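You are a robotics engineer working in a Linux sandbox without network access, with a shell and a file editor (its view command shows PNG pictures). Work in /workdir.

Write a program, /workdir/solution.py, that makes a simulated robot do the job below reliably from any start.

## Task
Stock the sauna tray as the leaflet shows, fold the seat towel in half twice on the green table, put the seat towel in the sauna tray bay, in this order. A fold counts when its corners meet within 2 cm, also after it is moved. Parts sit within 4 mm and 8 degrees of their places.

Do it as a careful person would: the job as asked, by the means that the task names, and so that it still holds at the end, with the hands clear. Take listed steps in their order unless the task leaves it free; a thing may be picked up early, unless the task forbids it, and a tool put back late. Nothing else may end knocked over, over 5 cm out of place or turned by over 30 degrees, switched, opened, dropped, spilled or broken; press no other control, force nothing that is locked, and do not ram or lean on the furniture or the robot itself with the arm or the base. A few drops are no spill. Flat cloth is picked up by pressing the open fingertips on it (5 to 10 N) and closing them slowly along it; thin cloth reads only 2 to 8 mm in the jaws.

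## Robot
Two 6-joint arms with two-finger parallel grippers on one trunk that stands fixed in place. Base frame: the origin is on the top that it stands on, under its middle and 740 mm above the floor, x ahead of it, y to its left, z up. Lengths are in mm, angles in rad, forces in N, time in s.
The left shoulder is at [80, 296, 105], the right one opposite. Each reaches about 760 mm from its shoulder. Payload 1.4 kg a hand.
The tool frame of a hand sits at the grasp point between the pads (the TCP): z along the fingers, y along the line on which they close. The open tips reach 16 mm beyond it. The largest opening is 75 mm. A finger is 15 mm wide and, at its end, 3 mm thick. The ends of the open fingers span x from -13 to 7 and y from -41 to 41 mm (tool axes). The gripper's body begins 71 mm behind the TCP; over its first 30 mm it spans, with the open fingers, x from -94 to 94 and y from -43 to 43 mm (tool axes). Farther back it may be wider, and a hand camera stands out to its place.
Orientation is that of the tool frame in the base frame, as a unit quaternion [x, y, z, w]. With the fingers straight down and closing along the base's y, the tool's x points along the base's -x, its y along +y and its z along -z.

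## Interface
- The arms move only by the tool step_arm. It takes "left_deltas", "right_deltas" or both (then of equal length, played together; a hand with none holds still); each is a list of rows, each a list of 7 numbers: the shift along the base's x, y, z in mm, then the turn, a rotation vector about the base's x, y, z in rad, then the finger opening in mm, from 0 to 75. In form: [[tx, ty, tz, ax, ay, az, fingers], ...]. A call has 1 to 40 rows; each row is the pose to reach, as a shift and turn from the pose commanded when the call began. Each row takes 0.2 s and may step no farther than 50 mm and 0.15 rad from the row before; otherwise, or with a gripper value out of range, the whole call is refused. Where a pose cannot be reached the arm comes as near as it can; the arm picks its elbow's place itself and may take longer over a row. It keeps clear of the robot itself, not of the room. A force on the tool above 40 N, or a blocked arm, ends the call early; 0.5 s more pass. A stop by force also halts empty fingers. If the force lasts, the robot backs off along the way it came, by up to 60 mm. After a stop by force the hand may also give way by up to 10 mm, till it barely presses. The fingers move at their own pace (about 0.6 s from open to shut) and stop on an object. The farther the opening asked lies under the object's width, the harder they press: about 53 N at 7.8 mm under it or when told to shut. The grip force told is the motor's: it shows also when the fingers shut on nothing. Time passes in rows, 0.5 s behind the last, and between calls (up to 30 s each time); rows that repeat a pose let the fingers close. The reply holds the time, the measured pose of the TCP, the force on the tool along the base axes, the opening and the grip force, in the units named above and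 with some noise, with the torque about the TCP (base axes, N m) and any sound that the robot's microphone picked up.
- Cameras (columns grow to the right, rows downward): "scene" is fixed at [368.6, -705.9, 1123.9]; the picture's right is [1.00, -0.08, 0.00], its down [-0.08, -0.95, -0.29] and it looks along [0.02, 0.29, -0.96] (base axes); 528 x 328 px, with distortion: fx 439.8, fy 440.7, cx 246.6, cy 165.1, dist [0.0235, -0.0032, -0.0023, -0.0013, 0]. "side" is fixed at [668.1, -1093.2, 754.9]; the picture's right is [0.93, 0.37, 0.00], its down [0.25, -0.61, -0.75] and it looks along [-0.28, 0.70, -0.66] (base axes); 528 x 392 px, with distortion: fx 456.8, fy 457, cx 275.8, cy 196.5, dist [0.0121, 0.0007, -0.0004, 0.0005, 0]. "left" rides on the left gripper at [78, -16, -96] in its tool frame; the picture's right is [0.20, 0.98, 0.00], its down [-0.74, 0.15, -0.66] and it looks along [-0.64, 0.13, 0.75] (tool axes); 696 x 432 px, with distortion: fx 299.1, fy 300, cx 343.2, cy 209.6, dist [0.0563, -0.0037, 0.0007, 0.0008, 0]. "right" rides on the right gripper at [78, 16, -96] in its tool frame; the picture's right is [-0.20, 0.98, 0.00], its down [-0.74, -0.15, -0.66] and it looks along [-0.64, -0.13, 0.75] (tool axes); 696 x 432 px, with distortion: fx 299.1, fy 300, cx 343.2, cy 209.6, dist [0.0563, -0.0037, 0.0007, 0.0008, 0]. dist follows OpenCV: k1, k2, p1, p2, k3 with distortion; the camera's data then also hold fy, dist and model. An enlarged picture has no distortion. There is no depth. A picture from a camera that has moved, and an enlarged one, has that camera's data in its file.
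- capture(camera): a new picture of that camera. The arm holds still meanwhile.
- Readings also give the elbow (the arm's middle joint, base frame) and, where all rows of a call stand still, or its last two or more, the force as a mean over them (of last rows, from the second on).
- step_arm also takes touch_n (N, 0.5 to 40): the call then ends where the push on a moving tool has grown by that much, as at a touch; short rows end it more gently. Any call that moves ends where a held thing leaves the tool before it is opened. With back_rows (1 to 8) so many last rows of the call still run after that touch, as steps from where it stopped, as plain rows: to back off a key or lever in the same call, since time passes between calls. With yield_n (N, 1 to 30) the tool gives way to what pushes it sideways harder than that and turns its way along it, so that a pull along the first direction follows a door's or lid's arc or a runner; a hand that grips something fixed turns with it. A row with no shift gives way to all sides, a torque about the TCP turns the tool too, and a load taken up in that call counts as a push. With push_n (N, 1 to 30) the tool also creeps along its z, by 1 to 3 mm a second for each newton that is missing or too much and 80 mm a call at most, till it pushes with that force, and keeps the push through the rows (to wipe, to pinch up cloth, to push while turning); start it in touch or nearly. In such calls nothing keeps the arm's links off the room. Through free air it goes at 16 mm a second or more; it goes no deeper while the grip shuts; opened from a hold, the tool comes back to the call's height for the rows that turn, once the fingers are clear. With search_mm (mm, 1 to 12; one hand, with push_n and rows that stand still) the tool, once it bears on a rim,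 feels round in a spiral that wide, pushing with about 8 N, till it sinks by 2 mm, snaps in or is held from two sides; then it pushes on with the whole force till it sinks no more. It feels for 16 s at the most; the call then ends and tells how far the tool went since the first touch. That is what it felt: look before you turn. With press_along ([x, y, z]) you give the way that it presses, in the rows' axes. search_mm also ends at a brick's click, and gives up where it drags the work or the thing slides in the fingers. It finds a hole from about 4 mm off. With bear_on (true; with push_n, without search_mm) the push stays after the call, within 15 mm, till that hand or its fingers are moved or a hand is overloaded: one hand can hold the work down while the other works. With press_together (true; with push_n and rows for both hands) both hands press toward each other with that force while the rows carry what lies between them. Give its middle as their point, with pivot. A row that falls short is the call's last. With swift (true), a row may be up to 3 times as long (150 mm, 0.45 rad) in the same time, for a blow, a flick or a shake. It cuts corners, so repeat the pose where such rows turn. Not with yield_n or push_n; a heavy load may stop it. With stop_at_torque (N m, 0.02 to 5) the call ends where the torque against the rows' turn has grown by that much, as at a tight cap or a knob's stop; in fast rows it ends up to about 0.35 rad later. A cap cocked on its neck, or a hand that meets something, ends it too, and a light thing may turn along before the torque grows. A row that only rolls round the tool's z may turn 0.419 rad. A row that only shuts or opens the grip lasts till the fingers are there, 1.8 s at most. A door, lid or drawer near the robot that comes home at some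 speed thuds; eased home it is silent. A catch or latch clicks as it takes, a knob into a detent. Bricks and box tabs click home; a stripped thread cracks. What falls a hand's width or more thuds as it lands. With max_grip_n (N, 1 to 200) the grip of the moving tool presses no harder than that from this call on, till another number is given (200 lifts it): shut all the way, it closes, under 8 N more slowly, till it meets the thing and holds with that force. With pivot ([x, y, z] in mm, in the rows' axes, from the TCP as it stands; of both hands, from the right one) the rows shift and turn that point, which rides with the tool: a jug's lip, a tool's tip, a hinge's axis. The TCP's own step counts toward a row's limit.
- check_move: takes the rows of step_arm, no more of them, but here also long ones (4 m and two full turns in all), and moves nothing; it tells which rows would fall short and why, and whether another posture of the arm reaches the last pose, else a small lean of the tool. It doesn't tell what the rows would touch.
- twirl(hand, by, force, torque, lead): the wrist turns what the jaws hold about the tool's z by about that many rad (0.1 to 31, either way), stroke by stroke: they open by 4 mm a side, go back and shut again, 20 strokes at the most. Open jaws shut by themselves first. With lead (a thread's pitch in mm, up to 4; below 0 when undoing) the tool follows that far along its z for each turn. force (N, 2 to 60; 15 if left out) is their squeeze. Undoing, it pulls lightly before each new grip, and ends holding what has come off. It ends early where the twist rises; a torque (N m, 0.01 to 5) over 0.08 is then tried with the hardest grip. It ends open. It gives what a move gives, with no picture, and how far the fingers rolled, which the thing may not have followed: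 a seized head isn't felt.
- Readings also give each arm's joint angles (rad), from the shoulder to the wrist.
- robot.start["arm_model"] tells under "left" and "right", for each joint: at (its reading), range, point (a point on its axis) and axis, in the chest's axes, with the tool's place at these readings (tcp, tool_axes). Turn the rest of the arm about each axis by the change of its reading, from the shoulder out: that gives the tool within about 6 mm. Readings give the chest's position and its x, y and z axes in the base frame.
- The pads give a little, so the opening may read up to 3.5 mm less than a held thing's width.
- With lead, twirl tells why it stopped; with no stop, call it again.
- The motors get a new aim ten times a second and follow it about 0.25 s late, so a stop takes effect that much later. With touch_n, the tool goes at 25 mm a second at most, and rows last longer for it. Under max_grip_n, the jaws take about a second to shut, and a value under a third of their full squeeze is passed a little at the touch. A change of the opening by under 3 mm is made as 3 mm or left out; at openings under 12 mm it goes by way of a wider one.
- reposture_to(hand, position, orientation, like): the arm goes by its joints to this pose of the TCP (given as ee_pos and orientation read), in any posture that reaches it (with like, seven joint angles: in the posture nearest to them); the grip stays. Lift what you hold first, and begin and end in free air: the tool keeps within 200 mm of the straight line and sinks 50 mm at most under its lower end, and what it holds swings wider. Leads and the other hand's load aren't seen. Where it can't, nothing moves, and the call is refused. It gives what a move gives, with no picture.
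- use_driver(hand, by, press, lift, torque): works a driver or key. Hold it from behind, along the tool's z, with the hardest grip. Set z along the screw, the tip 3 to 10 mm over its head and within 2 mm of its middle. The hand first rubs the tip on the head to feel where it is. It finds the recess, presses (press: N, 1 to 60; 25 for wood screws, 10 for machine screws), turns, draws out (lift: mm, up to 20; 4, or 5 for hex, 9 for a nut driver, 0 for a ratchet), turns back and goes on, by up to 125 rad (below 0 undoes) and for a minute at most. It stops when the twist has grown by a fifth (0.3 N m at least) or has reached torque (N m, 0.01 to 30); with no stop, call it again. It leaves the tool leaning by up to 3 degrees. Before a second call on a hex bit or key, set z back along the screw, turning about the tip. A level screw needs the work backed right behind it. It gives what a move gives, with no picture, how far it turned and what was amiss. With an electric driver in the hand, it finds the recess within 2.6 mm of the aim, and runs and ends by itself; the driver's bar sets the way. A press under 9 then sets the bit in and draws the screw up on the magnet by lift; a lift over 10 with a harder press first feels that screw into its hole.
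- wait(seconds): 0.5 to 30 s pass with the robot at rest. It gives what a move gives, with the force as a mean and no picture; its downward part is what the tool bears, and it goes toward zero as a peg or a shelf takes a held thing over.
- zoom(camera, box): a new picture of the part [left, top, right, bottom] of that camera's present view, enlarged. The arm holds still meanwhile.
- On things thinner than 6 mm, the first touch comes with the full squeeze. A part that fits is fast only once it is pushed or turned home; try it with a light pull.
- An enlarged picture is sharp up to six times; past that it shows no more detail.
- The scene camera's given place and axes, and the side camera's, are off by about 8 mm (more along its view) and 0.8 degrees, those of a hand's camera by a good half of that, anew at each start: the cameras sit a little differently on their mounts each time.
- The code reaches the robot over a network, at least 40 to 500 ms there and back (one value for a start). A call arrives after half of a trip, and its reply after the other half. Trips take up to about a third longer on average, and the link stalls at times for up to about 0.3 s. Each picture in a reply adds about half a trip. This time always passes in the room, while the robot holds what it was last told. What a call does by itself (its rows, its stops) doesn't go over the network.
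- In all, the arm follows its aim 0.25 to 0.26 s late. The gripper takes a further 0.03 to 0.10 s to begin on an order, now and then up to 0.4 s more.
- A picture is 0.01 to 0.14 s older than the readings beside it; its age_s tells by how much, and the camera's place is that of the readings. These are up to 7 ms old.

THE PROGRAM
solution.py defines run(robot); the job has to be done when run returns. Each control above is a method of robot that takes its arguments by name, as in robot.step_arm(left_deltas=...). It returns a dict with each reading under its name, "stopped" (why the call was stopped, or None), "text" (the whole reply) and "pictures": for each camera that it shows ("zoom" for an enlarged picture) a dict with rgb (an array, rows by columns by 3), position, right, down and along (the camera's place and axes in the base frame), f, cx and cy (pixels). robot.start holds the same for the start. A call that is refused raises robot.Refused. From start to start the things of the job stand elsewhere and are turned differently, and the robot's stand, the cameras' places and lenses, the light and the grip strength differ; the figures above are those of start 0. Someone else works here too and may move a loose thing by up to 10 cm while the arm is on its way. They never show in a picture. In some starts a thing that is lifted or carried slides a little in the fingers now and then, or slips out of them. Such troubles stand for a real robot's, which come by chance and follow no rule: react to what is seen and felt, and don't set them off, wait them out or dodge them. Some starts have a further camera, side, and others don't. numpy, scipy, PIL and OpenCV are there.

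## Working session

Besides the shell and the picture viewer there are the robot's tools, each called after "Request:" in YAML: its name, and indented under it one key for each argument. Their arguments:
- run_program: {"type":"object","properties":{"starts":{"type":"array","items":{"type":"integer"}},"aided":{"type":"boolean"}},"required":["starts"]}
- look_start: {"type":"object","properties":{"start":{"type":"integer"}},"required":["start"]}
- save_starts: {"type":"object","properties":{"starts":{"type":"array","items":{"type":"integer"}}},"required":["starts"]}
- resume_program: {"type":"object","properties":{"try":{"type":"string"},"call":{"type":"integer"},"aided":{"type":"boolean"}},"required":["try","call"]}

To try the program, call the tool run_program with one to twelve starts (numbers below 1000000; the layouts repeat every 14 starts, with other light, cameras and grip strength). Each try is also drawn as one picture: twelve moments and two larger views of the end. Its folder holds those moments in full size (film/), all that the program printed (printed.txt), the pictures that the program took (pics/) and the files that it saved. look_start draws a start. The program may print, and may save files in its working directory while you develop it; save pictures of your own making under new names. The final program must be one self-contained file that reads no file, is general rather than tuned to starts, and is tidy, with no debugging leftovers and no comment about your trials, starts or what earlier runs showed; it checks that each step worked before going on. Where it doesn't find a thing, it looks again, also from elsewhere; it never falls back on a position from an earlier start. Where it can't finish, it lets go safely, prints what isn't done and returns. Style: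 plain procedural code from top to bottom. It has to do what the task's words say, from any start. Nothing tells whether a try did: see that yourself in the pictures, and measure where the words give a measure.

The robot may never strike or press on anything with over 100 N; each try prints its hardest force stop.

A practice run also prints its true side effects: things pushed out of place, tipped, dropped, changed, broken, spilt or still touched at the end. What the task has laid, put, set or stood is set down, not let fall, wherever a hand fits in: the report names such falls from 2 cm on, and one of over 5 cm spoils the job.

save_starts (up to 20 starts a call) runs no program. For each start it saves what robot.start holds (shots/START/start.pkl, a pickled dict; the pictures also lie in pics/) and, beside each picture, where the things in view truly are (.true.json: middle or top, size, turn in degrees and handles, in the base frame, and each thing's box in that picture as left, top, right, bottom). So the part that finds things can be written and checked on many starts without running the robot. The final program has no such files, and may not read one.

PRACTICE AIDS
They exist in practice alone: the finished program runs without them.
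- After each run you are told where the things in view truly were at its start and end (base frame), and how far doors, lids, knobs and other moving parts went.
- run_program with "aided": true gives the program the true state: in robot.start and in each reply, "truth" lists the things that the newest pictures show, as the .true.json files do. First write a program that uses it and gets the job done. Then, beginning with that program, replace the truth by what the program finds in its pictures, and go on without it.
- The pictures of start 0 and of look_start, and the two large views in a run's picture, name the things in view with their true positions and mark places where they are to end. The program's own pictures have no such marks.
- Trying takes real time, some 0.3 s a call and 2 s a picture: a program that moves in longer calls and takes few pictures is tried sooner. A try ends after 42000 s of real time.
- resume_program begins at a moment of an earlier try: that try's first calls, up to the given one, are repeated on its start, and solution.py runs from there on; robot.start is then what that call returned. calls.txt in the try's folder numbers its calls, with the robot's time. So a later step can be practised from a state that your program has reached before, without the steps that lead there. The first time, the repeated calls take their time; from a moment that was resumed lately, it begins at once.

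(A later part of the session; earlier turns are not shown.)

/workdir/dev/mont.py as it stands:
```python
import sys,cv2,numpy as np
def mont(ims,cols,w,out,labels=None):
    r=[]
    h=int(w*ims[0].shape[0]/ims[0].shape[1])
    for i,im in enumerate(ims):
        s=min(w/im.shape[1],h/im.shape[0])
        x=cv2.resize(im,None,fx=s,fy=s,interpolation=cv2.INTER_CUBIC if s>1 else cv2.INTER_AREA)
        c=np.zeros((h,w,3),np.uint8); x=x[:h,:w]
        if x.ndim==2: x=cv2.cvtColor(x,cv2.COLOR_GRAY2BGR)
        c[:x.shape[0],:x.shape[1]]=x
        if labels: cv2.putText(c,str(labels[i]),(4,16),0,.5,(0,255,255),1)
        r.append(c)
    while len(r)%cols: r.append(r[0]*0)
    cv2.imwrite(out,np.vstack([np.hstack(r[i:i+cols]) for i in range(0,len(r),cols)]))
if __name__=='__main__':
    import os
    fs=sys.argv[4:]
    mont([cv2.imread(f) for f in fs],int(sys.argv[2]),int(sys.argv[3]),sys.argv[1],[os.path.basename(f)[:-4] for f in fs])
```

```bash
cd /workdir; cat dev/src/70_grasps.py
```

```text
# ---------------------------------------------------------------- choosing grasps

PICK_PLAY, RELEASE_PLAY, TIP_LENGTH = 16, 12, 16.0


def grasps_of(name):
    """The ways to take a part: tool poses in its frame, the widths between the pads, and how much each is worth."""
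    part = PARTS[name]
    top = part.size[2] - (32 if part.round else 8)
    sides = np.arange(1 if part.round else 4 // len(part.turns)) * np.pi / 2
    side, tilt, height, offset = grid(sides, np.radians(np.arange(-180, 180, 6)), np.arange(top, 10, -8), [-1, 0, 1]).T
    across = abs(np.sin(side)) > 0.5
    width, face = np.where(across, *part.size[:2]), np.where(across, *part.size[1::-1])
    wide = (face > 38) & (not part.round)
    tools = turn(2, side) @ shift(offset * np.where(wide, face / 2 - 11, 20.5 - face / 2), 0, height) @ turn(1, -tilt) @ DOWN
    body = moved(tools, np.vstack(hand_spheres("right", 0)[4:]))
    fits = (distance(body, [part_solid(name, np.eye(4))]) > 10) & ((offset == 0) | wide | (offset * np.sin(tilt) < -0.6))
    worth = -2.0 * across - 1.5 * abs(offset) - 0.06 * abs(height - 0.6 * part.size[2])
    return SimpleNamespace(tool=tools[fits], width=width[fits], worth=worth[fits])


def some(grasps, chosen):
    return SimpleNamespace(**{key: values[chosen] for key, values in vars(grasps).items()})


def backed_off(tool, length):
    return tool @ shift(0, 0, -np.asarray(length))


def raised(tool, height):
    """The right tool's pose so much higher; close to the arm's foot, also further from that."""
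    outward = (tool[..., :3, 3] - arm_foot("right")) * [1, 1, 0]
    way = unit(outward) * np.clip(1.5 - norm(outward, axis=-1, keepdims=True) / 100, 0, 0.5) + [0, 0, 1]
    return shift(*np.moveaxis(height * way, -1, 0)) @ tool


def rate_grasps(job, name, grasps, poses, play_room, solids):
    """For each pose of the part and each grasp, the best tool pose and a score for the room that it has.

    The hand has to come along its fingers, open by play_room, and rise or sink with the part.
    """
    tools = poses[:, None, None] @ turn(2, PARTS[name].turns)[:, None] @ grasps.tool
    q = joints_for(job, "right", tools)
    scores = np.full(tools.shape[:3], -np.inf)
    at = np.nonzero((joint_room(q) > 0.06) & (q[..., 1] > -0.8) & (abs(q[..., 4] - np.pi / 2) < 1.25) & (tools[..., 2, 2] < 0.15))
    room = np.full(len(at[0]), 16.0)
    for back, up in ((0, 0), (0, 38), (55, 0), (28, 0), (0, 19)):
        for width in set(grasps.width):
            i = np.nonzero((room > 0) & (grasps.width[at[2]] == width))[0]
            if len(i):
                way = joints_for(job, "right", raised(backed_off(tools[at][i], back), up))
                room[i] = np.minimum(room[i], clearance(job, "right", way, min(width + play_room * (up == 0), 75), solids))
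    strain = 3 * abs(q[at][:, 4] - np.pi / 2) + 0.7 * abs(q[at][:, 5])
    strain += 4 * (joint_room(joints_for(job, "right", raised(tools[at], 65))) < 0)
    scores[at] = np.where(room > 3, room - strain, -np.inf)
    best = scores.argmax(1)[:, None]
    return np.take_along_axis(tools, best[..., None, None], 1)[:, 0], np.take_along_axis(scores, best, 1)[:, 0]


def rate_picks(job, name, grasps, *ignored):
    tools, scores = rate_grasps(job, name, grasps, job.poses[name][None], PICK_PLAY, solids_but(job, name, *ignored))
    lever = norm((tools[0, :, :3, 3] - middle_of(PARTS[name], job.poses[name]))[:, :2], axis=1)
    q = joints_for(job, "right", tools[0])
    failed = sum(abs(q - barred).max(1) < 0.2 for barred in job.barred)
    return tools[0], scores[0] - 0.05 * lever - 6 * failed


def rate_insertions(job, name, grasps, *ignored):
    """Like rate_grasps, for the pocket; the hand camera has to see the part's foot."""
    tools, scores = rate_grasps(job, name, grasps, pocket_pose(job, name)[None], RELEASE_PLAY, solids_but(job, name, *ignored))
    foot = inv(grasps.tool @ mount(job, "right"))[:, :3, 3]
    slope = foot[:, 1] / np.maximum(foot[:, 2], 1)
    tilt = np.arccos(np.clip(-grasps.tool[:, 2, 2], -1, 1))
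    return tools[0], np.where((slope > -0.55) & (slope < -0.1), scores[0] - 2 * tilt, -np.inf)


def both(a, b):
    """The score of two things that both have to go well."""
    return 0.8 * np.minimum(a, b) + 0.2 * np.maximum(a, b)


def best_few(scores, count):
    return np.argsort(-scores)[:min(count, np.isfinite(scores).sum())]


def flattened(job, name, pose):
    """The nearest pose in which the part rests squarely on what is under it."""
    part = PARTS[name]
    axis = abs(pose[2, :3]).argmax()
    up = np.eye(3)[axis] * np.sign(pose[2, axis]) if axis == 2 or not part.round else unit(pose[2, :3] * [1, 1, 0])
    rest = to_pose(np.r_[0, 0, 0, Rotation.align_vectors([0, 0, 1], pose[:3, :3] @ up)[0].as_rotvec()]) @ pose
    middle = middle_of(part, pose)
    rest[:3, 3] += [*middle[:2], ground(job, middle) + part.size[axis] / 2] - middle_of(part, rest)
    return rest


def free_spots(job, name, stance, shunned):
    """Some poses on the open table or in the bay, well away from the shunned solids, where the part can be set down."""
    part = PARTS[name]
    places = places_round(arm_foot("right"), 570, 15)
    places[:, 2] = ground(job, places)
    within = abs(norm(places[:, :2] - arm_foot("right")[:2], axis=1) - 355) < 215
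    places = places[within & (on_table(job, places) > 70) & (places[:, 2] <= TRAY_FLOOR) & (places[:, 0] > 50)]
    stance = shift(*-middle_of(part, stance) * [1, 1, 0] - [0, 0, apply(stance, part.pieces[0])[:, 2].min()]) @ stance
    poses = shift(*job.rng.choice(places, 2500).T) @ turn(2, job.rng.uniform(0, 2 * np.pi, 2500)) @ stance
    skin = moved(poses, np.c_[part.skin[::9, :3], np.zeros(len(part.skin[::9]))])
    return poses[(distance(skin, solids_but(job, name)) > 25) & (distance(skin, shunned) > 110)][:400]


def rate_relays(job, name, grasps, takers, onward, spots):
    """For each of the takers, where best to set the part down for a grasp that has a good onward score."""
    tools, scores = np.zeros_like(grasps.tool), np.full(len(onward), -np.inf)
    seconds, solids = best_few(onward, 12), solids_but(job, name)
    if len(seconds) and len(takers) and len(spots):
        again = both(rate_grasps(job, name, some(grasps, seconds), spots, PICK_PLAY, solids)[1], onward[seconds]).max(1)
        kept = np.argsort(-again)[:6000 // len(takers)]
        sets, set_scores = rate_grasps(job, name, some(grasps, takers), spots[kept], PICK_PLAY, solids)
        total = both(set_scores + grasps.worth[takers], again[kept, None]) - 1 - 4 * (spots[kept, :1, 3] < 60) - np.clip(spots[kept, 1:2, 3] / 40 + 4, 0, 5)
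        tools[takers], scores[takers] = sets[total.argmax(0), np.arange(len(takers))], total.max(0)
    return tools, scores


def plan_move(job, name, shunned=(), held=None):
    """The grasp and tool poses that take a part to its pocket, or else to a spot where it can be taken better.

    With solids to shun, the part is only to be moved out of their way. With held, the grasp is already made.
    At the last, any spot will do where it stands and can be taken from above.
    """
    grasps = grasps_of(name)
    if held is None:
        pose = job.poses[name]
        picks, pick_scores = rate_picks(job, name, grasps)
    else:
        pose = tool_now(job, "right") @ held
        grasps.tool[0], grasps.width[0], grasps.worth[0] = inv(held), round(gap(job, "right")) + 2, 0
        picks, pick_scores = pose @ grasps.tool, np.where(np.arange(len(grasps.tool)), -np.inf, 10)
    places, direct = rate_insertions(job, name, grasps)
    direct, takers = direct + grasps.worth, best_few(pick_scores + grasps.worth, 40)
    options = [] if shunned else [(places, direct, True)]
    for stage in range(6):
        if options and max(both(pick_scores, scores).max() for _, scores, _ in options) > min(6, direct.max() - 2) - 2 * stage:
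            break
        upright = free_spots(job, name, np.eye(4), shunned)
        onward = direct if stage < 4 else np.where(grasps.tool[:, 2, 2] < -0.99, grasps.worth, -np.inf)
        if stage % 2 == 0 or pose[2, 2] > 0.9:
            options.append((*rate_relays(job, name, grasps, takers, onward, upright), False))
        else:
            lying = flattened(job, name, pose)
            tools = shift(0, 0, -ground(job, lying[:3, 3])) @ lying @ turn(2, PARTS[name].turns)[:, None] @ grasps.tool
            from_above = np.nonzero(((tools[..., 2, 2] < -0.6) & (tools[..., 2, 3] > 15)).any(0) & (grasps.tool[:, 2, 2] < 0.1))[0]
            standing = rate_relays(job, name, grasps, job.rng.permutation(from_above)[:80], onward, upright)[1]
            options.append((*rate_relays(job, name, grasps, takers, standing, free_spots(job, name, lying, shunned)), False))
    places, scores, pocket = max(options, key=lambda option: both(pick_scores, option[1]).max())
    i = both(pick_scores, scores).argmax()
    return SimpleNamespace(name=name, score=both(pick_scores, scores)[i], grasp=grasps.tool[i], width=grasps.width[i],
                           pick=picks[i], rest=places[i] @ inv(grasps.tool[i]), pocket=pocket)


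def plan_step(job, name):
    """The next move towards stocking a part: its own, or that of a neighbour that leaves the arm no room."""
    grasps = grasps_of(name)
    loose = [other for other in job.poses if other != name and other not in job.stocked]
    for rate, least in ((rate_insertions, 0), (rate_picks, 2)):
        now = rate(job, name, grasps)[1].max()
        enough = min(rate(job, name, grasps, *loose)[1].max() - 1, 7) if now < least else now
        if enough > now + 2:
            in_the_way = set(loose)
            for other in loose:
                if rate(job, name, grasps, *in_the_way - {other})[1].max() > enough:
                    in_the_way.remove(other)
            for other in sorted(in_the_way):
                aside = plan_move(job, other, [part_solid(each, job.poses[each]) for each in (name, other)])
                if aside.score > now:
                    return aside
    return plan_move(job, name)


def plan_nudge(job, name):
    """Tool poses that slide a part, with the shut fingers on its top, to where there is more room; and that shift."""
    part, pose, solids = PARTS[name], job.poses[name], solids_but(job, name)
    skin, ways = moved(pose, np.c_[part.skin[:, :3], np.zeros(len(part.skin))]), rings([(70, 0), (40, 0)], 16)
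    goals = middle_of(part, pose) + ways
    free = [distance(moved(shift(*(share * ways + [0, 0, 6]).T), skin[::5]), solids) for share in (0.3, 0.65, 1)]
    worth = np.minimum(free, 25).sum(0) + np.minimum(on_table(job, goals), 100) - 0.5 * abs(norm(goals - arm_foot("right"), axis=1) - 350)
    way = shift(*ways[(worth + job.rng.uniform(0, 8, len(ways))).argmax()])
    tops = job.rng.choice(skin[skin[:, 2] > skin[:, 2].max() - 2, :3], 3000)
    yaw, tilt, roll = job.rng.uniform([-np.pi, 0, -np.pi], [np.pi, 0.9, np.pi], (len(tops), 3)).T
    tools = backed_off(tool_at(tops, yaw, tilt, roll), TIP_LENGTH)
    room = clearance(job, "right", joints_for(job, "right", np.array([raised(tools, 35), tools, way @ tools])), 0, solids).min(0)
    best = (np.minimum(room, 12) - 5 * tilt - 0.2 * norm(tops - middle_of(part, pose), axis=1) - 50 * (room < 2)).argmax()
    if room[best] < 2:
        raise Trouble(f"the {name} is out of the hand's reach")
    return tools[best], way
```

```bash
cd /workdir; cat dev/src/80_stocking.py; cat dev/src/99_run.py
```

```text
# ---------------------------------------------------------------- stocking the tray

GRIP_FORCE = 55
POCKET_DEPTH = TRAY_SIZE[2] - TRAY_FLOOR
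PRESS = {"push_n": 7, "press_along": [0, 0, -1]}


def share_in_sight(view, thing, pose):
    return in_sight(view, project(view, apply(pose, thing.skin[:, :3]))).mean()


def sight(job, view, name):
    """A loose part's pose in a view, or None if it is not near where it was. In deep shade its outline has to do."""
    part, pose = PARTS[name], job.poses[name]
    view = hide_parts(job, view, pose)
    doubt = resting_doubt(part, pose, 4, 0.1) + doubt_about(pose, view.pose, 1, 0.003)
    outlined, _, share = fit_edges(view, part, pose, pose, doubt, 7)
    by_outline = SimpleNamespace(pose=outlined, share=share, colour=colour_scores(view, part, outlined[None])[0])
    found = max(by_outline, locate(view, part, pose, doubt), key=merit)
    other = found.share < 0.55 and find_near(job, view, name, middle_of(part, pose), 40)
    if other and other.share > 0.55 and merit(other) > max(merit(found) + 0.2, 1.1):
        return other.pose
    return found.pose if found.share > 0.62 or (merit(found) > 0.7 and found.colour > 0.15) else None


def park(job, hand):
    if abs(joints_now(job, hand) - PARKED[hand]).max() > 0.05:
        travel(job, hand, PARKED[hand])


def face(job, hand, point, near, far):
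    """Take a hand's camera to a nearby view of the point, as much from above as can be."""
    outward = (point - arm_foot(hand)) * [1, 1, 0]
    point = point + unit(outward) * max(95 - norm(outward), 0)
    postures = viewpoints(job, hand, point, near, far, point + 40 * grid([-1, 1], [-1, 1], [-1, 1]) if norm(outward) < 220 else None)
    slant = true_links(job, hand, postures)[3][:, 2, 2]
    effort = abs(postures - joints_now(job, hand)).sum(1) + abs(postures[:, 4:] - [np.pi / 2, 0]).sum(1) + 3 * slant
    effort += job.rng.uniform(0, 0.6, len(effort))
    travel(job, hand, postures[effort.argmin()])


def forget(job, name):
    job.hints.append(middle_of(PARTS[name], job.poses.pop(name)))


def check_parts(job, camera):
    """Forget the places of loose parts that should be in the camera's view and are not."""
    view = look(job, camera)
    for name, pose in list(job.poses.items()):
        close = norm(pose[:3, 3] - view.pose[:3, 3]) < 1.8 * view.pose[2, 3]
        if name not in job.stocked and close and share_in_sight(hide_parts(job, view, pose), PARTS[name], pose) > 0.7:
            found = sight(job, view if camera in SIDE else look(job, camera, around(PARTS[name], pose, 30)), name)
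            if found is None:
                forget(job, name)
            elif camera in SIDE:
                job.poses[name] = found


def check_tray(job):
    """Look whether the tray, with what stands in it, has been moved."""
    park(job, "right")
    tray = find_tray(job)
    if norm(around(TRAY, tray, 0) - around(TRAY, job.tray, 0), axis=1).max() > 12:
        job.tray, change = level(tray), level(tray) @ inv(job.tray)
        job.poses.update({name: change @ job.poses[name] for name in job.stocked})


def search(job, name):
    """Check tray and parts with the scene camera, and look for what is missing, also from the hand."""
    check_tray(job)
    check_parts(job, "scene")
    if len(job.poses) < len(PARTS):
        find_parts(job, "scene")
    tour = [(0.9, 480), (-0.9, 450), (1.6, 300), (0.2, 480), (0.7, 300), (-0.7, 300), (-0.4, 500), (0, 280)]
    for count in range(18):
        if len(job.poses) < len(PARTS) and tour:
            if not job.hints or (count > 1 and count % 2):
                bearing, reach = tour.pop()
                job.hints.append(arm_foot("right") * [1, 1, 0] + reach * turn(2, bearing)[:3, 0])
            face(job, "right", job.hints.pop(), 240, 360)
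            find_parts(job, "right", max(1.03 - 0.04 * count, 0.87))
    job.hints = []
    if name not in job.poses:
        check_pocket(job, name)
    if name not in job.poses:
        raise Trouble(f"the {name} is not to be seen")


def look_over(job, name):
    """Check the loose parts from above the named one, and look anew for those that are not in their places."""
    if len(job.poses) < len(PARTS):
        search(job, name)
    for _ in range(3):
        face(job, "right", middle_of(PARTS[name], job.poses[name]), 230, 300)
        known = len(job.poses)
        check_parts(job, "right")
        if len(job.poses) < known:
            find_parts(job, "right")
        if len(job.poses) >= known and name in job.poses:
            return
        search(job, name)


def load_pose(job):
    return tool_now(job, "right") @ job.load.held


def tool_for(job, pose):
    """The tool's pose that gives the held part this pose."""
    return pose @ inv(job.load.held)


def slid(job):
    """How far the held part is thought to have slid in the fingers."""
    return norm(middle_of(PARTS[job.load.name], job.load.held) - middle_of(PARTS[job.load.name], job.load.taken))


def agreement(view, part, pose, doubt, reach):
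    """How well the view's edges and colours bear out that the part is close to this pose."""
    pose, _, share = fit_edges(view, part, pose, pose, doubt, reach)
    return share + colour_scores(view, part, pose[None])[0] + edge_scores(view, outline(view, part, pose), pose[None], 1)[0]


def see_load(job):
    """Note how far the held part has slid down and turned in the fingers, if its ends and colours clearly show that."""
    part, tool, pose = PARTS[job.load.name], tool_now(job, "right"), load_pose(job)
    view = hide_parts(job, look(job, "right"), pose)
    view.scale = view.lens[0, 0] / 130
    x, z, angle = grid(np.r_[0:5, -4:0], np.r_[0:5, -4:0], [0, -0.03, 0.03]).T
    moves, costs = [shift(x, 0, z) @ turn(1, angle)], [0.7 * abs(angle)]
    length, angle = grid(np.arange(7, 57, 1.5), np.arange(-0.35, 0.36, 0.025)).T
    for down in [-tool[2, :3], job.load.down][:1 + (-tool[2, :3] @ job.load.down < 0.95)]:
        moves.append(shift(*np.outer(unit(down * [1, 0, 1]), length)) @ turn(1, angle))
        costs.append(0.17 + 0.005 * length + 0.7 * abs(angle))
    poses, edges = tool @ np.vstack(moves) @ job.load.held, outline(view, part, pose)
    end = abs(edges[:, 3:] @ job.load.held[1, :3]) > 0.6
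    far = project(view, apply(pose, edges[:, :3]))[:, 1] < project(view, middle_of(part, pose)[None])[0, 1]
    scores = 2 * colour_scores(view, part, poses, 2) - np.concatenate(costs)
    for chosen, weight in ((end & far, 1), (end & ~far, 1), (~end, 2)):
        if chosen.any():
            scores += weight * edge_scores(view, edges[chosen], poses, 1.5)
    if scores.argmax() >= len(x):
        job.load.held = inv(tool) @ poses[scores.argmax()]
    job.load.down = -tool[2, :3]


def lower(job, hand, *goals, step=3.5):
    """Go gently through these poses till the hand meets something. Tells whether it did."""
    return play(job, paced({hand: straight(job, hand, *goals)}, step), touch_n=7) is not None


def lift(job, height, step=12):
    follow(job, {"right": straight(job, "right", raised(tool_now(job, "right"), height))}, step)


def stand_off(job, plan, opening):
    """How far back from its grasp, and how wide open, the hand can arrive without coming close to the part."""
    lengths, openings = np.arange(55, 116, 10), np.minimum(opening + np.array([0, 10, 20]), 75)
    path = joints_for(job, "right", backed_off(plan.pick, lengths))
    rooms = np.array([clearance(job, "right", path, wide, solids_but(job)) for wide in openings])
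    rooms = np.minimum(rooms, 3 * np.minimum.accumulate(rooms, 1))
    i, j = np.unravel_index((np.minimum(rooms, 25) - 0.05 * lengths - 0.1 * openings[:, None]).argmax(), rooms.shape)
    return path[j], openings[i]


def take(job, plan):
    """Grasp a part and lift it. A posture in which that fails is barred for the next plans."""
    name, part, opening = plan.name, PARTS[plan.name], min(plan.width + PICK_PLAY, 75)
    job.poses[name] = plan.pick @ inv(plan.grasp)
    job.barred.append(joints_for(job, "right", plan.pick))
    travel(job, "right", *stand_off(job, plan, opening))
    pose = sight(job, look(job, "right"), name)
    if pose is None or norm(around(part, pose, 0) - around(part, job.poses[name], 0), axis=1).max() > 14:
        forget(job, name)
        raise Trouble(f"the {name} is no longer where it was")
    away = norm((tool_now(job, "right") - plan.pick)[:3, 3])
    follow(job, {"right": straight(job, "right", *backed_off(pose @ plan.grasp, [away - 6, 45]))}, 12)
    follow(job, {"right": straight(job, "right", pose @ plan.grasp)}, 10, {"right": opening})
    settle(job, "right", pose @ plan.grasp, 1.5, 2)
    if norm((tool_now(job, "right") - pose @ plan.grasp)[:3, 3]) > 7:
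        let_go(job, opening)
        raise Trouble(f"the hand did not get down to the {name}")
    set_fingers(job, "right", [0] * 3, max_grip_n=GRIP_FORCE)
    tool = tool_now(job, "right")
    held = shift(0, -middle_of(part, inv(tool) @ pose)[1], 0) @ inv(tool) @ pose
    job.load = SimpleNamespace(name=name, width=plan.width, held=held, taken=held, down=-tool[2, :3])
    if not holding(job):
        let_go(job, opening)
        raise Trouble(f"the fingers missed the {name}")
    del job.poses[name], job.barred[-1]
    lift(job, 38)
    see_load(job)


def let_go(job, opening):
    """Open the fingers and draw them back till they are clear, or as far as there is room."""
    job.load = None
    set_fingers(job, "right", [min(opening, 75)] * 2)
    lengths = np.arange(0, 121, 5)
    path = joints_for(job, "right", backed_off(tool_now(job, "right"), lengths))
    room = clearance(job, "right", path, gap(job, "right"), solids_but(job))
    usable = np.cumprod((joint_room(path) > -0.02) & ((lengths <= 55) | (room > 2)))
    gain = np.minimum(room, 18) + np.minimum(lengths, 55) - 0.03 * lengths
    follow(job, {"right": path[:max(2, np.where(usable, gain, -np.inf).argmax() + 1)]}, 12)


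def nudge(job, name):
    """Slide a part that can't be grasped where it is."""
    tool, way = plan_nudge(job, name)
    travel(job, "right", joints_for(job, "right", raised(tool, 35)), 3)
    lower(job, "right", tool, shift(0, 0, -8) @ tool)
    play(job, paced({"right": straight(job, "right", way @ tool_now(job, "right"))}, 5), **PRESS)
    job.poses[name] = way @ job.poses[name]
    lift(job, 35)


def carry(job, goal):
    """Bring the held part over a pose, high enough to allow for its sliding down on the way, and look at it there."""
    part = PARTS[job.load.name]
    points = apply(job.load.held, np.vstack([part.skin[::7, :3], part.pieces[0][::19]]))
    height, lean = grid([58, 46, 34, 22, 14], [0, 0.15, 0.3]).T
    tool = tool_for(job, goal)
    outward = shift(*tool[:3, 3]) @ turn(2, heading(tool[:3, 3] - arm_foot("right")))
    postures = joints_for(job, "right", shift(0, 0, height) @ outward @ turn(1, -lean) @ inv(outward) @ tool)
    room = clearance(job, "right", postures, job.load.width, solids_but(job), np.c_[points, np.full(len(points), 2)])
    best = (np.minimum(room, 16) + 0.2 * height - 10 * lean).argmax()
    points = np.vstack([points, points - tool[2, :3] * np.clip(room[best] - 12, 0, 25)])
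    travel(job, "right", postures[best], load=np.c_[points, np.full(len(points), 2)])
    see_load(job)


def land(job, start, depth):
    """Lower the held part from a pose of the tool, by the depth or as far as is in reach, till it meets something."""
    tools = shift(0, 0, np.linspace(0, -depth, 12)) @ start
    lower(job, "right", start, tools[np.cumprod(in_reach(joints_for(job, "right", tools))).sum() - 1], step=4)


def set_down(job, rest):
    """Put the held part on the table."""
    carry(job, rest)
    land(job, tool_for(job, shift(0, 0, 20) @ rest), 35 + slid(job))
    job.poses[job.load.name] = flattened(job, job.load.name, load_pose(job))
    let_go(job, job.load.width + PICK_PLAY)


def see_tray(job):
    """The tray's pose as the hand's camera sees it, past any part that it holds."""
    view = hide_parts(job, look(job, "right"))
    for piece in PARTS[job.load.name].pieces if job.load else []:
        hide(view, apply(load_pose(job), piece))
    doubt = doubt_about(job.tray, view.pose, 1.5, 0.005) + resting_doubt(TRAY, job.tray, 1.5, 0.008)
    tray, _, share = fit_edges(view, TRAY, job.tray, job.tray, doubt, 7)
    if share < 0.3 and in_sight(view, project(view, apply(tray, TRAY.edges[:, :3]))).sum() > 80:
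        raise Trouble("the tray is no longer where it was")
    return tray


def tipped(part, side, stages):
    """Poses of a part over its seat as it leans towards a corner.

    A stage gives the share of the lean, how far the corner is inside the walls, and how far under the rim.
    """
    lean = np.cross([0, 0, 1], side * (0.2 if part.round else np.minimum(4.5 / part.size, 0.17)))
    corner = side * part.size / 2
    poses = [to_pose([*corner - inset * side + [0, 0, POCKET_DEPTH - sunk], *share * lean]) for share, inset, sunk in stages]
    return poses @ shift(*-corner)


def roomiest_sides(job, seated):
    """The corners towards which the held part can lean over its pocket, those with the most room first."""
    part = PARTS[job.load.name]
    sides = rings([(1, 0)], 8) if part.round else grid([-1, 1], [-1, 1], [0])
    tools = tool_for(job, seated @ [tipped(part, side, [(1, 4, -6), (1, -4, 4)]) for side in sides])
    top = apply(job.load.held, part.pieces[0][part.pieces[0][:, 2] > 40])
    room = clearance(job, "right", joints_for(job, "right", tools), job.load.width, solids_but(job), np.c_[top, 0 * top[:, 0]]).min(1)
    return sides[np.argsort(-room)][:(room > min(room.max() - 1, 6)).sum()]


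def tip_in(job, seat, side):
    """Dip the held part into its pocket by a corner, draw it against the walls, right it and lower it.

    Gives how deep it went in, or 0 if it strayed from the pocket.
    """
    part, seated = PARTS[job.load.name], job.tray @ seat
    high, low, dipped = tipped(part, side, [(1, 4.5, -11), (1, 4.5, -5), (1, 4.5, 13)])
    if not lower(job, "right", tool_for(job, seated @ high), step=5):
        seated = see_tray(job) @ seat
        lower(job, "right", *tool_for(job, seated @ [low, dipped]), step=3)
    beyond = POCKET_DEPTH - apply(inv(seated) @ load_pose(job), side[None] * part.size / 2)[0, 2] - 3.5
    felt = beyond * (beyond < 4)
    job.load.held = inv(tool_now(job, "right")) @ shift(0, 0, felt) @ load_pose(job)
    stages = [(1, 1, 3), (1, -3, 3), (1, -6, 3.5), *np.linspace((0.8, -6, 4), (0, -6, 6), 6), (0, -4, 7), (0, -2, 7), (0, -1, 7)]
    poses = tool_for(job, shift(0, 0, felt - beyond) @ seated @ tipped(part, side, stages))
    play(job, {"right": reachable(job, "right", poses)}, touch_n=22)
    for drop, step in ((7, 2), (32, 3.5), (14, 3.5)):
        lower(job, "right", shift(0, 0, -drop) @ tool_now(job, "right"), step=step)
        *aside, height = (inv(seated) @ load_pose(job))[:3, 3]
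        if norm(aside) > 9 or not 4 < height < POCKET_DEPTH - 5:
            break
    return (POCKET_DEPTH - height) * (norm(aside) < 9)


def seat_merits(job, name, tray):
    """How well the hand's camera shows the part standing in its pocket of a tray with this pose, and standing on the rim."""
    part, pose, merits = PARTS[name], tray @ inv(job.tray) @ job.poses[name], []
    view = hide_parts(job, look(job, "right", around(part, pose, 45)), job.poses[name])
    view.floor, view.scale = TRAY_SIZE[2] + 2, view.lens[0, 0] / norm((pose - view.pose)[:3, 3])
    for height in (0, POCKET_DEPTH):
        stance = shift(0, 0, height) @ pose
        merits.append(agreement(view, part, stance, doubt_about(stance, stance, (2.5, 2.5, 1.5), 0.02), 6))
    return merits


def check_pocket(job, name):
    """Look at a part's pocket, from up to three places, and note whether the part stands in it."""
    job.poses[name], merits = pocket_pose(job, name), []
    for reach in (200, 260, 320):
        face(job, "right", middle_of(PARTS[name], job.poses[name]), reach, reach + 60)
        merits.append(seat_merits(job, name, job.tray))
        if max(merits[-1]) < 1.0:
            merits[-1] = np.maximum(merits[-1], seat_merits(job, name, see_tray(job)))
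        seated, perched = np.mean(merits, 0)
        if seated > max(1.0, perched + 0.15) or seated < 0.4:
            break
    job.stocked = [other for other in job.stocked if other != name]
    if seated > max(0.8, perched):
        job.stocked.append(name)
    else:
        del job.poses[name]


def insert(job, rest):
    """Stand the held part in its pocket."""
    name, seat = job.load.name, inv(job.tray) @ rest
    if not slid(job):
        carry(job, shift(0, 0, POCKET_DEPTH) @ rest)
    for attempt in range(4):
        if slid(job) > 6:
            raise Trouble(f"the {name} has slid in the fingers")
        sides = roomiest_sides(job, job.tray @ seat)
        if tip_in(job, seat, sides[attempt % len(sides)]) > POCKET_DEPTH - 8:
            job.poses[name] = pocket_pose(job, name)
            let_go(job, job.load.width + RELEASE_PLAY)
            return check_pocket(job, name)
        lift(job, max(TRAY_SIZE[2] - load_pose(job)[2, 3], 0) + 14, 8)
    raise Trouble(f"the {name} does not go into its pocket")


def note_slip(job):
    """A bottle that slips may stay caught by its cap; anything else has fallen where the hand is."""
    part = PARTS[job.load.name]
    if part.round and 15 < gap(job, "right") < job.load.width:
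        job.load.held = job.load.held @ shift(0, 0, inv(job.load.held)[2, 3] - part.size[2] - 3)
        job.load.width, job.load.taken = gap(job, "right") + 1, job.load.held @ shift(0, 0, 8)
    else:
        job.hints.append(middle_of(part, load_pose(job)) * [1, 1, 0])
        job.load = None
        set_fingers(job, "right", [gap(job, "right") + 8])


def recover(job, name):
    """After trouble, get the hand clear, put down what it holds, and look at everything again."""
    over_pocket = job.load and norm((load_pose(job) - pocket_pose(job, job.load.name))[:2, 3]) < 60
    if job.load and not holding(job):
        note_slip(job)
    for height in (40, 20):
        higher = joints_for(job, "right", raised(tool_now(job, "right"), height))
        if tool_now(job, "right")[2, 3] < 140 and joint_room(higher) > 0:
            play(job, paced({"right": np.array([joints_now(job, "right"), higher])}, 10))
    if job.load:
        plan = plan_move(job, job.load.name, [part_solid(job.load.name, pocket_pose(job, job.load.name))], job.load.held)
        if not np.isfinite(plan.score):
            raise Trouble(f"there is no place to put down the {job.load.name}")
        set_down(job, plan.rest)
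    elif over_pocket:
        check_pocket(job, name)
    search(job, name)


def stock(job, name):
    """Get a part into its pocket, by way of other moves if need be."""
    troubles, troubled = [], False
    for _ in range(40):
        try:
            if troubled:
                recover(job, name)
            if name not in job.stocked:
                look_over(job, name)
            if name not in job.stocked:
                plan, troubled = plan_step(job, name), False
                if not np.isfinite(plan.score):
                    nudge(job, name)
                    raise Trouble(f"the hand has no way to take the {name} where it was")
                take(job, plan)
                (insert if plan.pocket else set_down)(job, plan.rest)
        except SETBACKS as trouble:
            troubles.append(str(trouble))
            if troubles.count(str(trouble)) > (9 if "in the fingers" in str(trouble) else 4):
                raise
            print(f"Trying again: {trouble}.")
            troubled = True
        if name in job.stocked:
            return
    raise Trouble(f"the {name} could not be stocked")


# ---------------------------------------------------------------- the job

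def prepare(job):
    """Clear the scene camera's view, find everything, and learn the right arm's errors."""
    for hand in SIDE:
        find_mount(job, hand)
    if tool_now(job, "right")[1, 3] > -450:
        rise(job, "right")
    follow(job, {"right": np.array([joints_now(job, "right"), PARKED["right"]])})
    survey(job)
    shift_world(job, calibrate(job) @ inv(job.tray))


def finish_towel(job):
    """Fold the towel and lay it in the bay, going on from however it lies."""
    free_hands(job)
    stow(job, fold_towel(job))


def persist(job, step, tries):
    """Do a step, and begin it again when it goes wrong."""
    for _ in range(tries - 1):
        try:
            return step(job)
        except SETBACKS as trouble:
            print(f"Trying again: {trouble}.")
    step(job)


def give_up(job, trouble):
    """Put down what the hands hold, take them out of the way, and tell what is left to do."""
    with suppress(*SETBACKS):
        if job.load:
            land(job, tool_now(job, "right"), load_pose(job)[2, 3] + 30)
            let_go(job, job.load.width + PICK_PLAY)
        free_hands(job)
    undone = [f"the {name} is not stocked" for name in PARTS if name not in job.stocked]
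    undone += ["the towel is not folded twice"] * (job.folds < 2) + ["the towel is not laid in the bay"]
    print(f"Stopped because {trouble}. Not done: {'; '.join(undone)}.")


def run(robot):
    job = begin(robot)
    try:
        persist(job, prepare, 3)
        for name in PARTS:
            stock(job, name)
        persist(job, prepare_desk, 3)
        persist(job, finish_towel, 10)
        print("The tray is stocked, and the folded towel lies in its bay.")
    except SETBACKS as trouble:
        give_up(job, trouble)
```

```bash
cd /workdir; grep -n -i -E "honey|nudge|SAY" runs/085_start194/log.txt | cut -c1-220 | head -80; cat dev/load.py
```

```text
45:29 t14   locate 19 scene honey bottle col 0.66 share 0.71 moved -2.4 5.0 0.0 | 0.1 -0.0 0.7 err -1.4 -27.1 0.0
46:29 t14   locate 20 scene honey bottle col 0.29 share 0.24 moved 9.6 -2.3 -0.1 | -0.0 0.0 -0.2 err 106.6 -202.3 -0.1
47:29 t14   locate 22 scene honey bottle col 0.41 share 0.27 moved 0.1 -0.0 -0.8 | 0.0 -0.2 0.0 err 224.8 7.2 -19.5
48:29 t14   locate 18 scene honey bottle col 0.28 share 0.14 moved -7.2 2.7 0.1 | 0.0 0.0 -0.2 err 145.8 186.7 0.1
49:29 t14   locate 18 scene honey bottle col 0.29 share 0.16 moved -1.6 -0.0 1.4 | -0.0 1.1 -0.0 err 170.5 183.6 -19.5
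50:29 t14   locate 19 scene honey bottle col 0.36 share 0.21 moved -5.2 0.0 1.4 | -0.0 7.3 -0.0 err 0.9 -30.9 -19.5
51:29 t14   locate 23 scene honey bottle col 0.27 share 0.21 moved -17.6 -0.2 -1.1 | -0.0 11.0 0.0 err 319.4 -43.4 -19.7
52:29 t14   locate 28 scene honey bottle col 0.25 share 0.12 moved 2.2 0.6 0.0 | 0.0 -0.0 0.1 err 523.2 -247.4 5.0
53:29 t14   locate 19 scene honey bottle col 0.23 share 0.12 moved 0.8 0.0 -1.1 | -0.0 -0.7 0.0 err 96.2 -167.2 -19.5
54:29 t14   locate 22 scene honey bottle col 0.17 share 0.09 moved -3.8 -0.1 6.1 | -0.0 4.2 0.0 err 269.8 92.3 -19.6
55:29 t14   locate 22 scene honey bottle col 0.29 share 0.21 moved 4.4 -0.1 0.2 | -0.0 -1.2 -0.0 err 238.3 21.5 -19.6
56:29 t14   locate 22 scene honey bottle col 0.29 share 0.41 moved -7.1 0.0 -2.6 | -0.0 7.3 0.0 err 223.8 11.4 -19.5
57:29 t14   locate 19 scene honey bottle col 0.19 share 0.32 moved -5.3 -1.5 -0.0 | -0.0 -0.0 -0.5 err 171.7 -105.5 -0.0
58:29 t14   locate 18 scene honey bottle col 0.26 share 0.10 moved 3.2 -0.1 -0.9 | 0.0 2.1 0.0 err 144.7 187.2 -19.6
59:29 t14   locate 19 scene honey bottle col 0.26 share 0.15 moved -1.0 -0.0 -2.8 | -0.0 3.6 -0.0 err -2.3 -40.1 -19.5
60:29 t14   locate 19 scene honey bottle col 0.24 share 0.17 moved 0.4 0.0 2.5 | 0.0 0.5 0.0 err 178.2 -93.7 -19.5
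61:29 t14   locate 19 scene honey bottle col 0.22 share 0.09 moved -0.3 -0.0 0.7 | 0.0 0.5 0.0 err 104.3 -168.3 -19.5
62:29 t14   locate 19 scene honey bottle col 0.22 share 0.31 moved 2.0 -0.1 4.8 | 0.0 4.7 0.0 err 164.3 -109.3 -19.6
63:29 t14   locate 15 scene honey bottle col 0.33 share 0.00 moved 0.2 0.0 0.0 | 0.0 -0.1 0.0 err -375.1 368.0 -19.5
64:29 t14   locate 23 scene honey bottle col 0.24 share 0.16 moved 1.6 0.0 -0.3 | -0.0 -5.0 0.0 err 384.4 -46.1 -14.5
65:29 t14   locate 22 scene honey bottle col 0.16 share 0.25 moved -1.4 1.8 0.0 | 0.0 0.0 -0.3 err 255.6 113.8 0.0
66:29 t14   locate 19 scene honey bottle col 0.23 share 0.21 moved -3.3 -0.1 4.6 | -0.0 7.5 -0.0 err 178.9 -116.3 -19.6
67:29 t14   locate 18 scene honey bottle col 0.24 share 0.17 moved 1.3 2.3 0.1 | 0.0 -0.0 0.2 err 194.3 130.3 0.1
68:29 t14   locate 20 scene honey bottle col 0.14 share 0.11 moved 2.7 -0.0 -3.0 | 0.0 -1.2 -0.0 err 109.9 -217.7 -19.5
69:30 t14   locate 30 scene honey bottle col 0.66 share 0.56 moved 0.0 0.5 -0.1 | 0.1 0.0 0.6 err -1.4 -26.7 -0.1
70:30 t14   locate 30 scene honey bottle col 0.68 share 0.60 moved 4.3 10.9 0.6 | 0.1 -0.0 1.0 err -1.2 -28.2 0.6
71:30 t14   locate 30 scene honey bottle col 0.66 share 0.63 moved 3.8 -10.6 -0.7 | 0.0 -0.0 -1.1 err -1.6 -25.7 -0.7
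300:61 t111   locate 61 right honey bottle col 0.64 share 0.69 moved -0.7 -0.4 0.2 | 0.0 0.1 0.1 err 1.9 -1.4 -0.5
556:245 t468 STOCK honey bottle
557:245 t468 LOOK_OVER honey bottle
560:247 t471   locate 247 right honey bottle col 0.68 share 0.81 moved -1.8 0.0 -0.7 | -0.1 0.0 -0.2 err 0.2 -1.3 -1.2
577:259 t522 LOOK_OVER honey bottle
579:261 t525   locate 261 right honey bottle col 0.64 share 0.45 moved -1.4 -0.3 -1.0 | -0.1 -0.0 -0.2 err -1.3 -1.4 -2.2
580:261 t525   locate 261 right honey bottle col 0.44 share 0.23 moved -2.8 -0.1 3.6 | -0.0 1.7 -0.0 err 0.8 -13.4 -19.6
581:261 t525   locate 261 right honey bottle col 0.47 share 0.24 moved -6.1 0.1 -2.0 | -0.0 7.7 0.0 err 0.9 -11.6 -19.4
582:261 t525   locate 261 right honey bottle col 0.45 share 0.18 moved 3.3 0.1 -2.6 | -0.0 -4.7 0.0 err 1.5 -11.6 -19.4
583:261 t525   locate 261 right honey bottle col 0.63 share 0.66 moved -1.9 1.7 -0.3 | 0.0 0.0 0.3 err -1.7 0.4 -0.3
584:261 t525   locate 261 right honey bottle col 0.63 share 0.66 moved 13.9 1.9 -0.2 | 0.0 0.0 -0.1 err -2.0 0.5 -0.2
585:261 t525   locate 261 right honey bottle col 0.62 share 0.60 moved 5.9 -13.8 0.2 | -0.0 0.0 -0.4 err -1.9 0.9 0.2
587:261 t525 PLAN honey bottle pocket -inf t-180 h48 w41
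592:265 t537 SAY Trying again: the hand has no way to take the honey bottle where it was.
593:265 t537 RECOVER honey bottle
598:272 t545   locate 272 scene honey bottle col 0.12 share 0.11 moved -0.2 -11.4 -4.0 | -0.3 0.0 -0.1 err 8.8 -20.6 15.7
599:272 t545   locate 272 scene honey bottle col 0.69 share 0.64 moved 1.4 -0.2 2.8 | 0.0 -2.8 -0.0 err 3.5 -2.6 0.3
600:272 t545   locate 272 scene honey bottle col 0.73 share 0.44 moved 17.4 0.1 4.0 | 0.0 -16.4 0.0 err 3.3 -3.3 0.6
601:272 t545   locate 272 scene honey bottle col 0.70 share 0.62 moved -1.5 0.2 -0.0 | -0.0 11.9 0.0 err 3.6 -3.1 0.7
603:273 t545 LOOK_OVER honey bottle
606:276 t558   locate 276 right honey bottle col 0.12 share 0.09 moved 3.0 -9.1 -0.5 | -0.1 -0.0 0.1 err 12.0 -18.5 19.2
607:276 t558   locate 276 right honey bottle col 0.78 share 0.75 moved 1.9 -0.1 -0.6 | 0.1 -3.2 0.0 err 0.2 -1.6 0.3
608:276 t558   locate 276 right honey bottle col 0.78 share 0.75 moved -1.8 0.1 -3.7 | 0.0 11.6 0.0 err 0.2 -1.7 0.5
609:276 t558   locate 276 right honey bottle col 0.78 share 0.74 moved 20.1 0.1 1.1 | 0.1 -18.1 0.0 err 0.1 -1.7 0.6
611:276 t558 PLAN honey bottle pocket -inf t-180 h48 w41
616:280 t600 SAY Trying again: the hand has no way to take the honey bottle where it was.
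617:280 t600 RECOVER honey bottle
622:287 t607   locate 287 scene honey bottle col 0.03 share 0.06 moved -9.2 -1.5 0.2 | -0.0 5.7 -0.1 err 15.4 -63.2 -1.2
623:287 t607   locate 287 scene honey bottle col 0.71 share 0.41 moved 17.3 0.6 2.2 | 0.0 -9.4 0.0 err 2.7 -7.4 1.1
624:287 t607   locate 287 scene honey bottle col 0.40 share 0.18 moved 1.5 -0.1 -1.3 | 0.0 -3.0 -0.0 err 0.1 -27.5 0.4
625:287 t607   locate 287 scene honey bottle col 0.57 share 0.27 moved -6.6 0.4 -2.1 | -0.0 20.8 -0.0 err 3.0 -9.5 0.9
628:302 t607   locate 293 scene honey bottle col 0.74 share 0.77 moved -4.3 -0.2 2.9 | 0.0 0.4 -0.0 err 2.8 -3.7 0.3
629:302 t607   locate 293 scene honey bottle col 0.44 share 0.16 moved -0.7 -0.1 -0.9 | 0.0 -4.1 -0.0 err 1.9 -26.6 0.4
630:302 t607   locate 293 scene honey bottle col 0.29 share 0.46 moved -5.7 -0.1 -5.0 | 0.0 14.3 0.0 err -19.7 2.3 0.4
631:302 t607   locate 293 scene honey bottle col 0.41 share 0.27 moved 0.3 0.0 -0.9 | 0.0 -0.4 0.0 err 16.8 1.8 0.5
632:302 t607   locate 302 scene honey bottle col 0.24 share 0.12 moved -1.7 -0.1 -0.0 | 0.0 -0.0 0.1 err 463.3 -199.1 25.0
633:302 t607   locate 292 scene honey bottle col 0.28 share 0.18 moved -4.1 3.1 0.1 | 0.0 0.0 0.2 err 84.9 236.1 20.1
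634:302 t607   locate 296 scene honey bottle col 0.03 share 0.03 moved -1.2 -0.0 -0.1 | -0.0 0.1 0.0 err 192.9 55.9 0.5
635:302 t607   locate 292 scene honey bottle col 0.32 share 0.16 moved -2.8 -0.0 0.9 | -0.0 2.7 0.0 err 106.1 232.3 0.5
636:302 t607   locate 292 scene honey bottle col 0.29 share 0.31 moved 2.9 -0.4 -0.0 | 0.0 -0.0 -0.1 err -68.1 104.6 20.0
637:302 t607   locate 297 scene honey bottle col 0.24 share 0.14 moved -6.2 -0.1 -0.9 | -0.0 3.6 0.0 err 302.3 14.3 0.4
638:302 t607   locate 297 scene honey bottle col 0.27 share 0.15 moved 6.7 -0.0 -0.8 | -0.0 -4.6 0.0 err 316.1 7.2 5.5
639:302 t607   locate 292 scene honey bottle col 0.31 share 0.17 moved 7.6 -0.1 3.3 | -0.0 -4.2 0.0 err 77.8 228.4 0.4
640:302 t607   locate 296 scene honey bottle col 0.08 share 0.05 moved 2.5 -0.0 1.1 | -0.0 -2.3 -0.0 err 175.6 65.1 0.5
641:302 t607   locate 297 scene honey bottle col 0.26 share 0.17 moved -11.5 0.2 2.0 | 0.0 2.0 -0.0 err 156.5 18.3 0.7
642:302 t607   locate 292 scene honey bottle col 0.21 share 0.16 moved 3.4 -0.8 -0.0 | -0.0 -0.0 -0.3 err 132.4 184.2 20.0
643:302 t607   locate 297 scene honey bottle col 0.28 share 0.13 moved 9.7 0.1 0.9 | 0.0 -3.1 0.0 err 189.5 15.2 0.6
644:302 t607   locate 301 scene honey bottle col 0.22 share 0.19 moved -0.2 0.0 -0.1 | 0.0 1.7 -0.0 err 490.0 -151.2 0.5
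645:302 t607   locate 292 scene honey bottle col 0.27 share 0.14 moved -0.1 -0.1 3.1 | -0.0 -1.7 0.0 err 155.1 158.4 0.4
646:302 t607   locate 302 scene honey bottle col 0.12 share 0.10 moved -0.0 -4.2 -0.1 | 0.0 -0.0 -0.2 err 385.0 -291.2 49.9
647:302 t607   locate 298 scene honey bottle col 0.19 share 0.14 moved 4.9 -9.0 -0.1 | 0.0 0.0 -0.0 err 165.9 -168.0 24.9
648:302 t607   locate 292 scene honey bottle col 0.30 share 0.21 moved -9.5 0.1 3.9 | 0.0 6.8 0.0 err -75.4 117.7 0.6
649:302 t607   locate 292 scene honey bottle col 0.15 share 0.15 moved 8.2 -0.1 -4.0 | -0.0 -11.4 -0.0 err 100.2 253.4 0.4
import glob,pickle,sys,json,time
sys.path.insert(0,'/workdir/dev')
for _f in sorted(glob.glob('/workdir/dev/src/*.py')): exec(compile(open(_f).read(),_f,'exec'))
from mont import mont
np.set_printoptions(precision=2,suppress=True,linewidth=170)
NAMES={'pumice stone':'pumice stone','nail brush':'nail brush','soap':'tar soap bar','sand timer':'sauna sand timer','tar bottle':'tar shampoo bottle','birch bottle':'birch scent bottle','honey bottle':'sauna honey bottle','lotion bottle':'lotion bottle'}
TRUE_TRAY=shift(502,-502,0)@turn(2,-np.pi/4)
def true_pose(t):
    return shift(*t['centre'])@turn(2,np.radians(t['yaw']))@turn(0,-np.radians(t['tilt']))@shift(0,0,-t['size'][2]/2)
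def bgr(v): return np.clip(v.rgb[:,:,::-1],0,255).astype(np.uint8).copy()
def dots(im,u,c=(0,0,255),r=1):
    for p in np.reshape(u,(-1,2)):
        if abs(p).max()<5000: cv2.circle(im,(int(p[0]*16),int(p[1]*16)),r*12,c,-1,cv2.LINE_AA,4)
def pic(r): return list(r['pictures'].values())[0]
DATA=sorted(glob.glob('/workdir/runs/009_*/log.pkl'))
def truth_job(s):
    S=pickle.load(open(f'/workdir/shots/{s}/start.pkl','rb'));tr={}
    for f in glob.glob(f'/workdir/shots/{s}/**/*.true.json',recursive=True):
        d=json.load(open(f));tr.update({t['name']:t for t in (d if isinstance(d,list) else d['things'])})
    job=SimpleNamespace(reading=S,arms={},poses={},fixtures={},tray=TRUE_TRAY,rng=np.random.default_rng(0),truth=tr)
    for h in SIDE: job.arms[h]=SimpleNamespace(errors=np.zeros(15),mount=inv(links(h,joints_now(job,h))[3])@make_view(S['pictures'][h]).pose,opening=75.)
    job.fixtures.update(trunk=solid(np.eye(4),(110,110,110),55),mast=solid(np.eye(4),(60,60,2000),30))
    for hand in SIDE: job.fixtures[hand + " foot"] = solid(shift(*arm_foot(hand)[:2], 0), (72, 230, 68))
    job.fixtures['wall']=solid(shift(332,332,-100)@turn(2,-np.pi/4)@shift(0,200,0),(4000,400,2000))
    lf=tr.get('leaflet',{'centre':[730,-230],'yaw':-45});job.leaflet=shift(*lf['centre'][:2],0)@turn(2,np.radians(lf['yaw']))@shift(0,-96.5,0)@turn(0,LEAFLET_LEAN)
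    job.fixtures['leaflet']=solid(job.leaflet@shift(0,40,-30),LEAFLET.size+[0,80,30])
    job.stocked=[];job.barred=[];job.hints=[];job.load=None;job.towel=solid(shift(*tr['seat towel']['centre'][:2],0),(190,190,55),95)
    job.table=apply(shift(375,-191,0)@turn(2,-np.pi/4),np.array([[-640,-340,0],[640,-340,0],[640,340,0],[-640,340,0.]]))[:,:2]
    for n in PARTS:
        if NAMES[n] in tr: job.poses[n]=true_pose(tr[NAMES[n]])
    return job
class Replay:
    """Gives the recorded replies of a try in order."""
    class Refused(Exception): pass
    def __init__(s,folder,at=0):
        s.folder='/workdir/runs/'+folder; s.rec=pickle.load(open(s.folder+'/rec.pkl','rb')); s.start=s.rec['start']; s.i=at
        s.files={int(f.split('/')[-1].split('_')[0]):f for f in glob.glob(s.folder+'/pics/*.png')}
        mine=[i+1 for i,c in enumerate(s.rec['calls']) if c[2]['pictures']]
        s.file=dict(zip(mine,[s.files[k] for k in sorted(s.files) if k>0][-len(mine):]))
        s.looks={e[1]:e for e in s.rec['events'] if e[0]=='look'}
    def reply(s,n):
        r=dict(s.rec['calls'][n-1][2]); r['pictures']={c:dict(p,rgb=cv2.imread(s.file[n])[:,:,::-1]) for c,p in r['pictures'].items()}
        return r
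    def __getattr__(s,name):
        def call(**kw):
            s.i+=1
            if s.i>len(s.rec['calls']) or s.rec['calls'][s.i-1][0]!=name: raise EOFError((s.i,name))
            return s.reply(s.i)
        return call
    def view(s,n):
        e=s.looks[n]; k=min(s.file); g=make_view(pic(s.reply(k+('scene','left','right').index(e[2])))).green
        v=make_view(pic(s.reply(n)),g) if k<3 else make_view(pic(s.reply(n)))
        pass; v.pose=e[3]; v.scale=e[4]; v.call=n; v.camera=e[2]
        v.hidden=np.unpackbits(e[5])[:v.hidden.size].reshape(v.hidden.shape)
        st=[q for q in s.rec['states'] if q[0]<=n]; tray=pickle.loads(s.rec['states'][st[-1]]).get('tray') if st else None
        if tray is not None: v.bay=bay_pixels(v,tray)
        return v
    def truth(s,n): return {t['name']:t for t in s.rec['calls'][n-1][2].get('truth') or []}
    def job(s,n):
        """The job as last saved at or before call n, with the readings of call n."""
        key=[k for k in s.rec['states'] if k[0]<=n][-1]
        job=SimpleNamespace(**pickle.loads(s.rec['states'][key])); job.robot=s; s.i=n
        job.reading=([s.start]+[c[2] for c in s.rec['calls'][:n] if 'left_ee_pos' in c[2]])[-1]
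        for hand in SIDE: job.fixtures[hand + " foot"] = solid(shift(*arm_foot(hand)[:2], 0), (72, 230, 68))
        k=min(s.file); job.cameras={c:make_view(pic(s.reply(i+k))) for i,c in enumerate(('scene','left','right'))}
        return job
    def overlay(s,n):
        v=s.view(n); im=bgr(v)
        for e in s.rec['events']:
            if e[0]=='locate' and e[1]==n:
                th={'tray':TRAY,'leaflet':LEAFLET,**PARTS}[e[2]]
                dots(im,project(v,apply(e[3],outline(v,th,e[3])[::3,:3])),(255,255,0))
                dots(im,project(v,apply(e[5].pose,outline(v,th,e[5].pose)[:,:3])),(0,0,255))
            if e[0]=='tray' and e[1]==n: dots(im,project(v,apply(e[2],TRAY.edges[:,:3])),(0,255,0))
        cv2.drawContours(im,cv2.findContours(v.hidden,cv2.RETR_LIST,cv2.CHAIN_APPROX_NONE)[0],-1,(255,0,255),1)
        return im
def draw_solids(im,v,job):
    for t in solids_but(job):
        P=project(v,apply(inv(t.inverse),grid([-1,1],[-1,1],[-1,1])*np.minimum(t.half,[900,900,3000])))
        if t.half[2]>500: P=project(v,apply(inv(t.inverse),grid([-1,1],[-1,1],[0,1])*[min(t.half[0],600),t.half[1],100]-[0,0,inv(t.inverse)[2,3]]))
        cv2.polylines(im,[cv2.convexHull(np.int32(np.clip(P,-3000,3000)))],True,(0,255,255),1)
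    cv2.polylines(im,[np.int32(project(v,np.c_[job.table,np.zeros(len(job.table))]))],True,(255,128,0),1)
    return im
```

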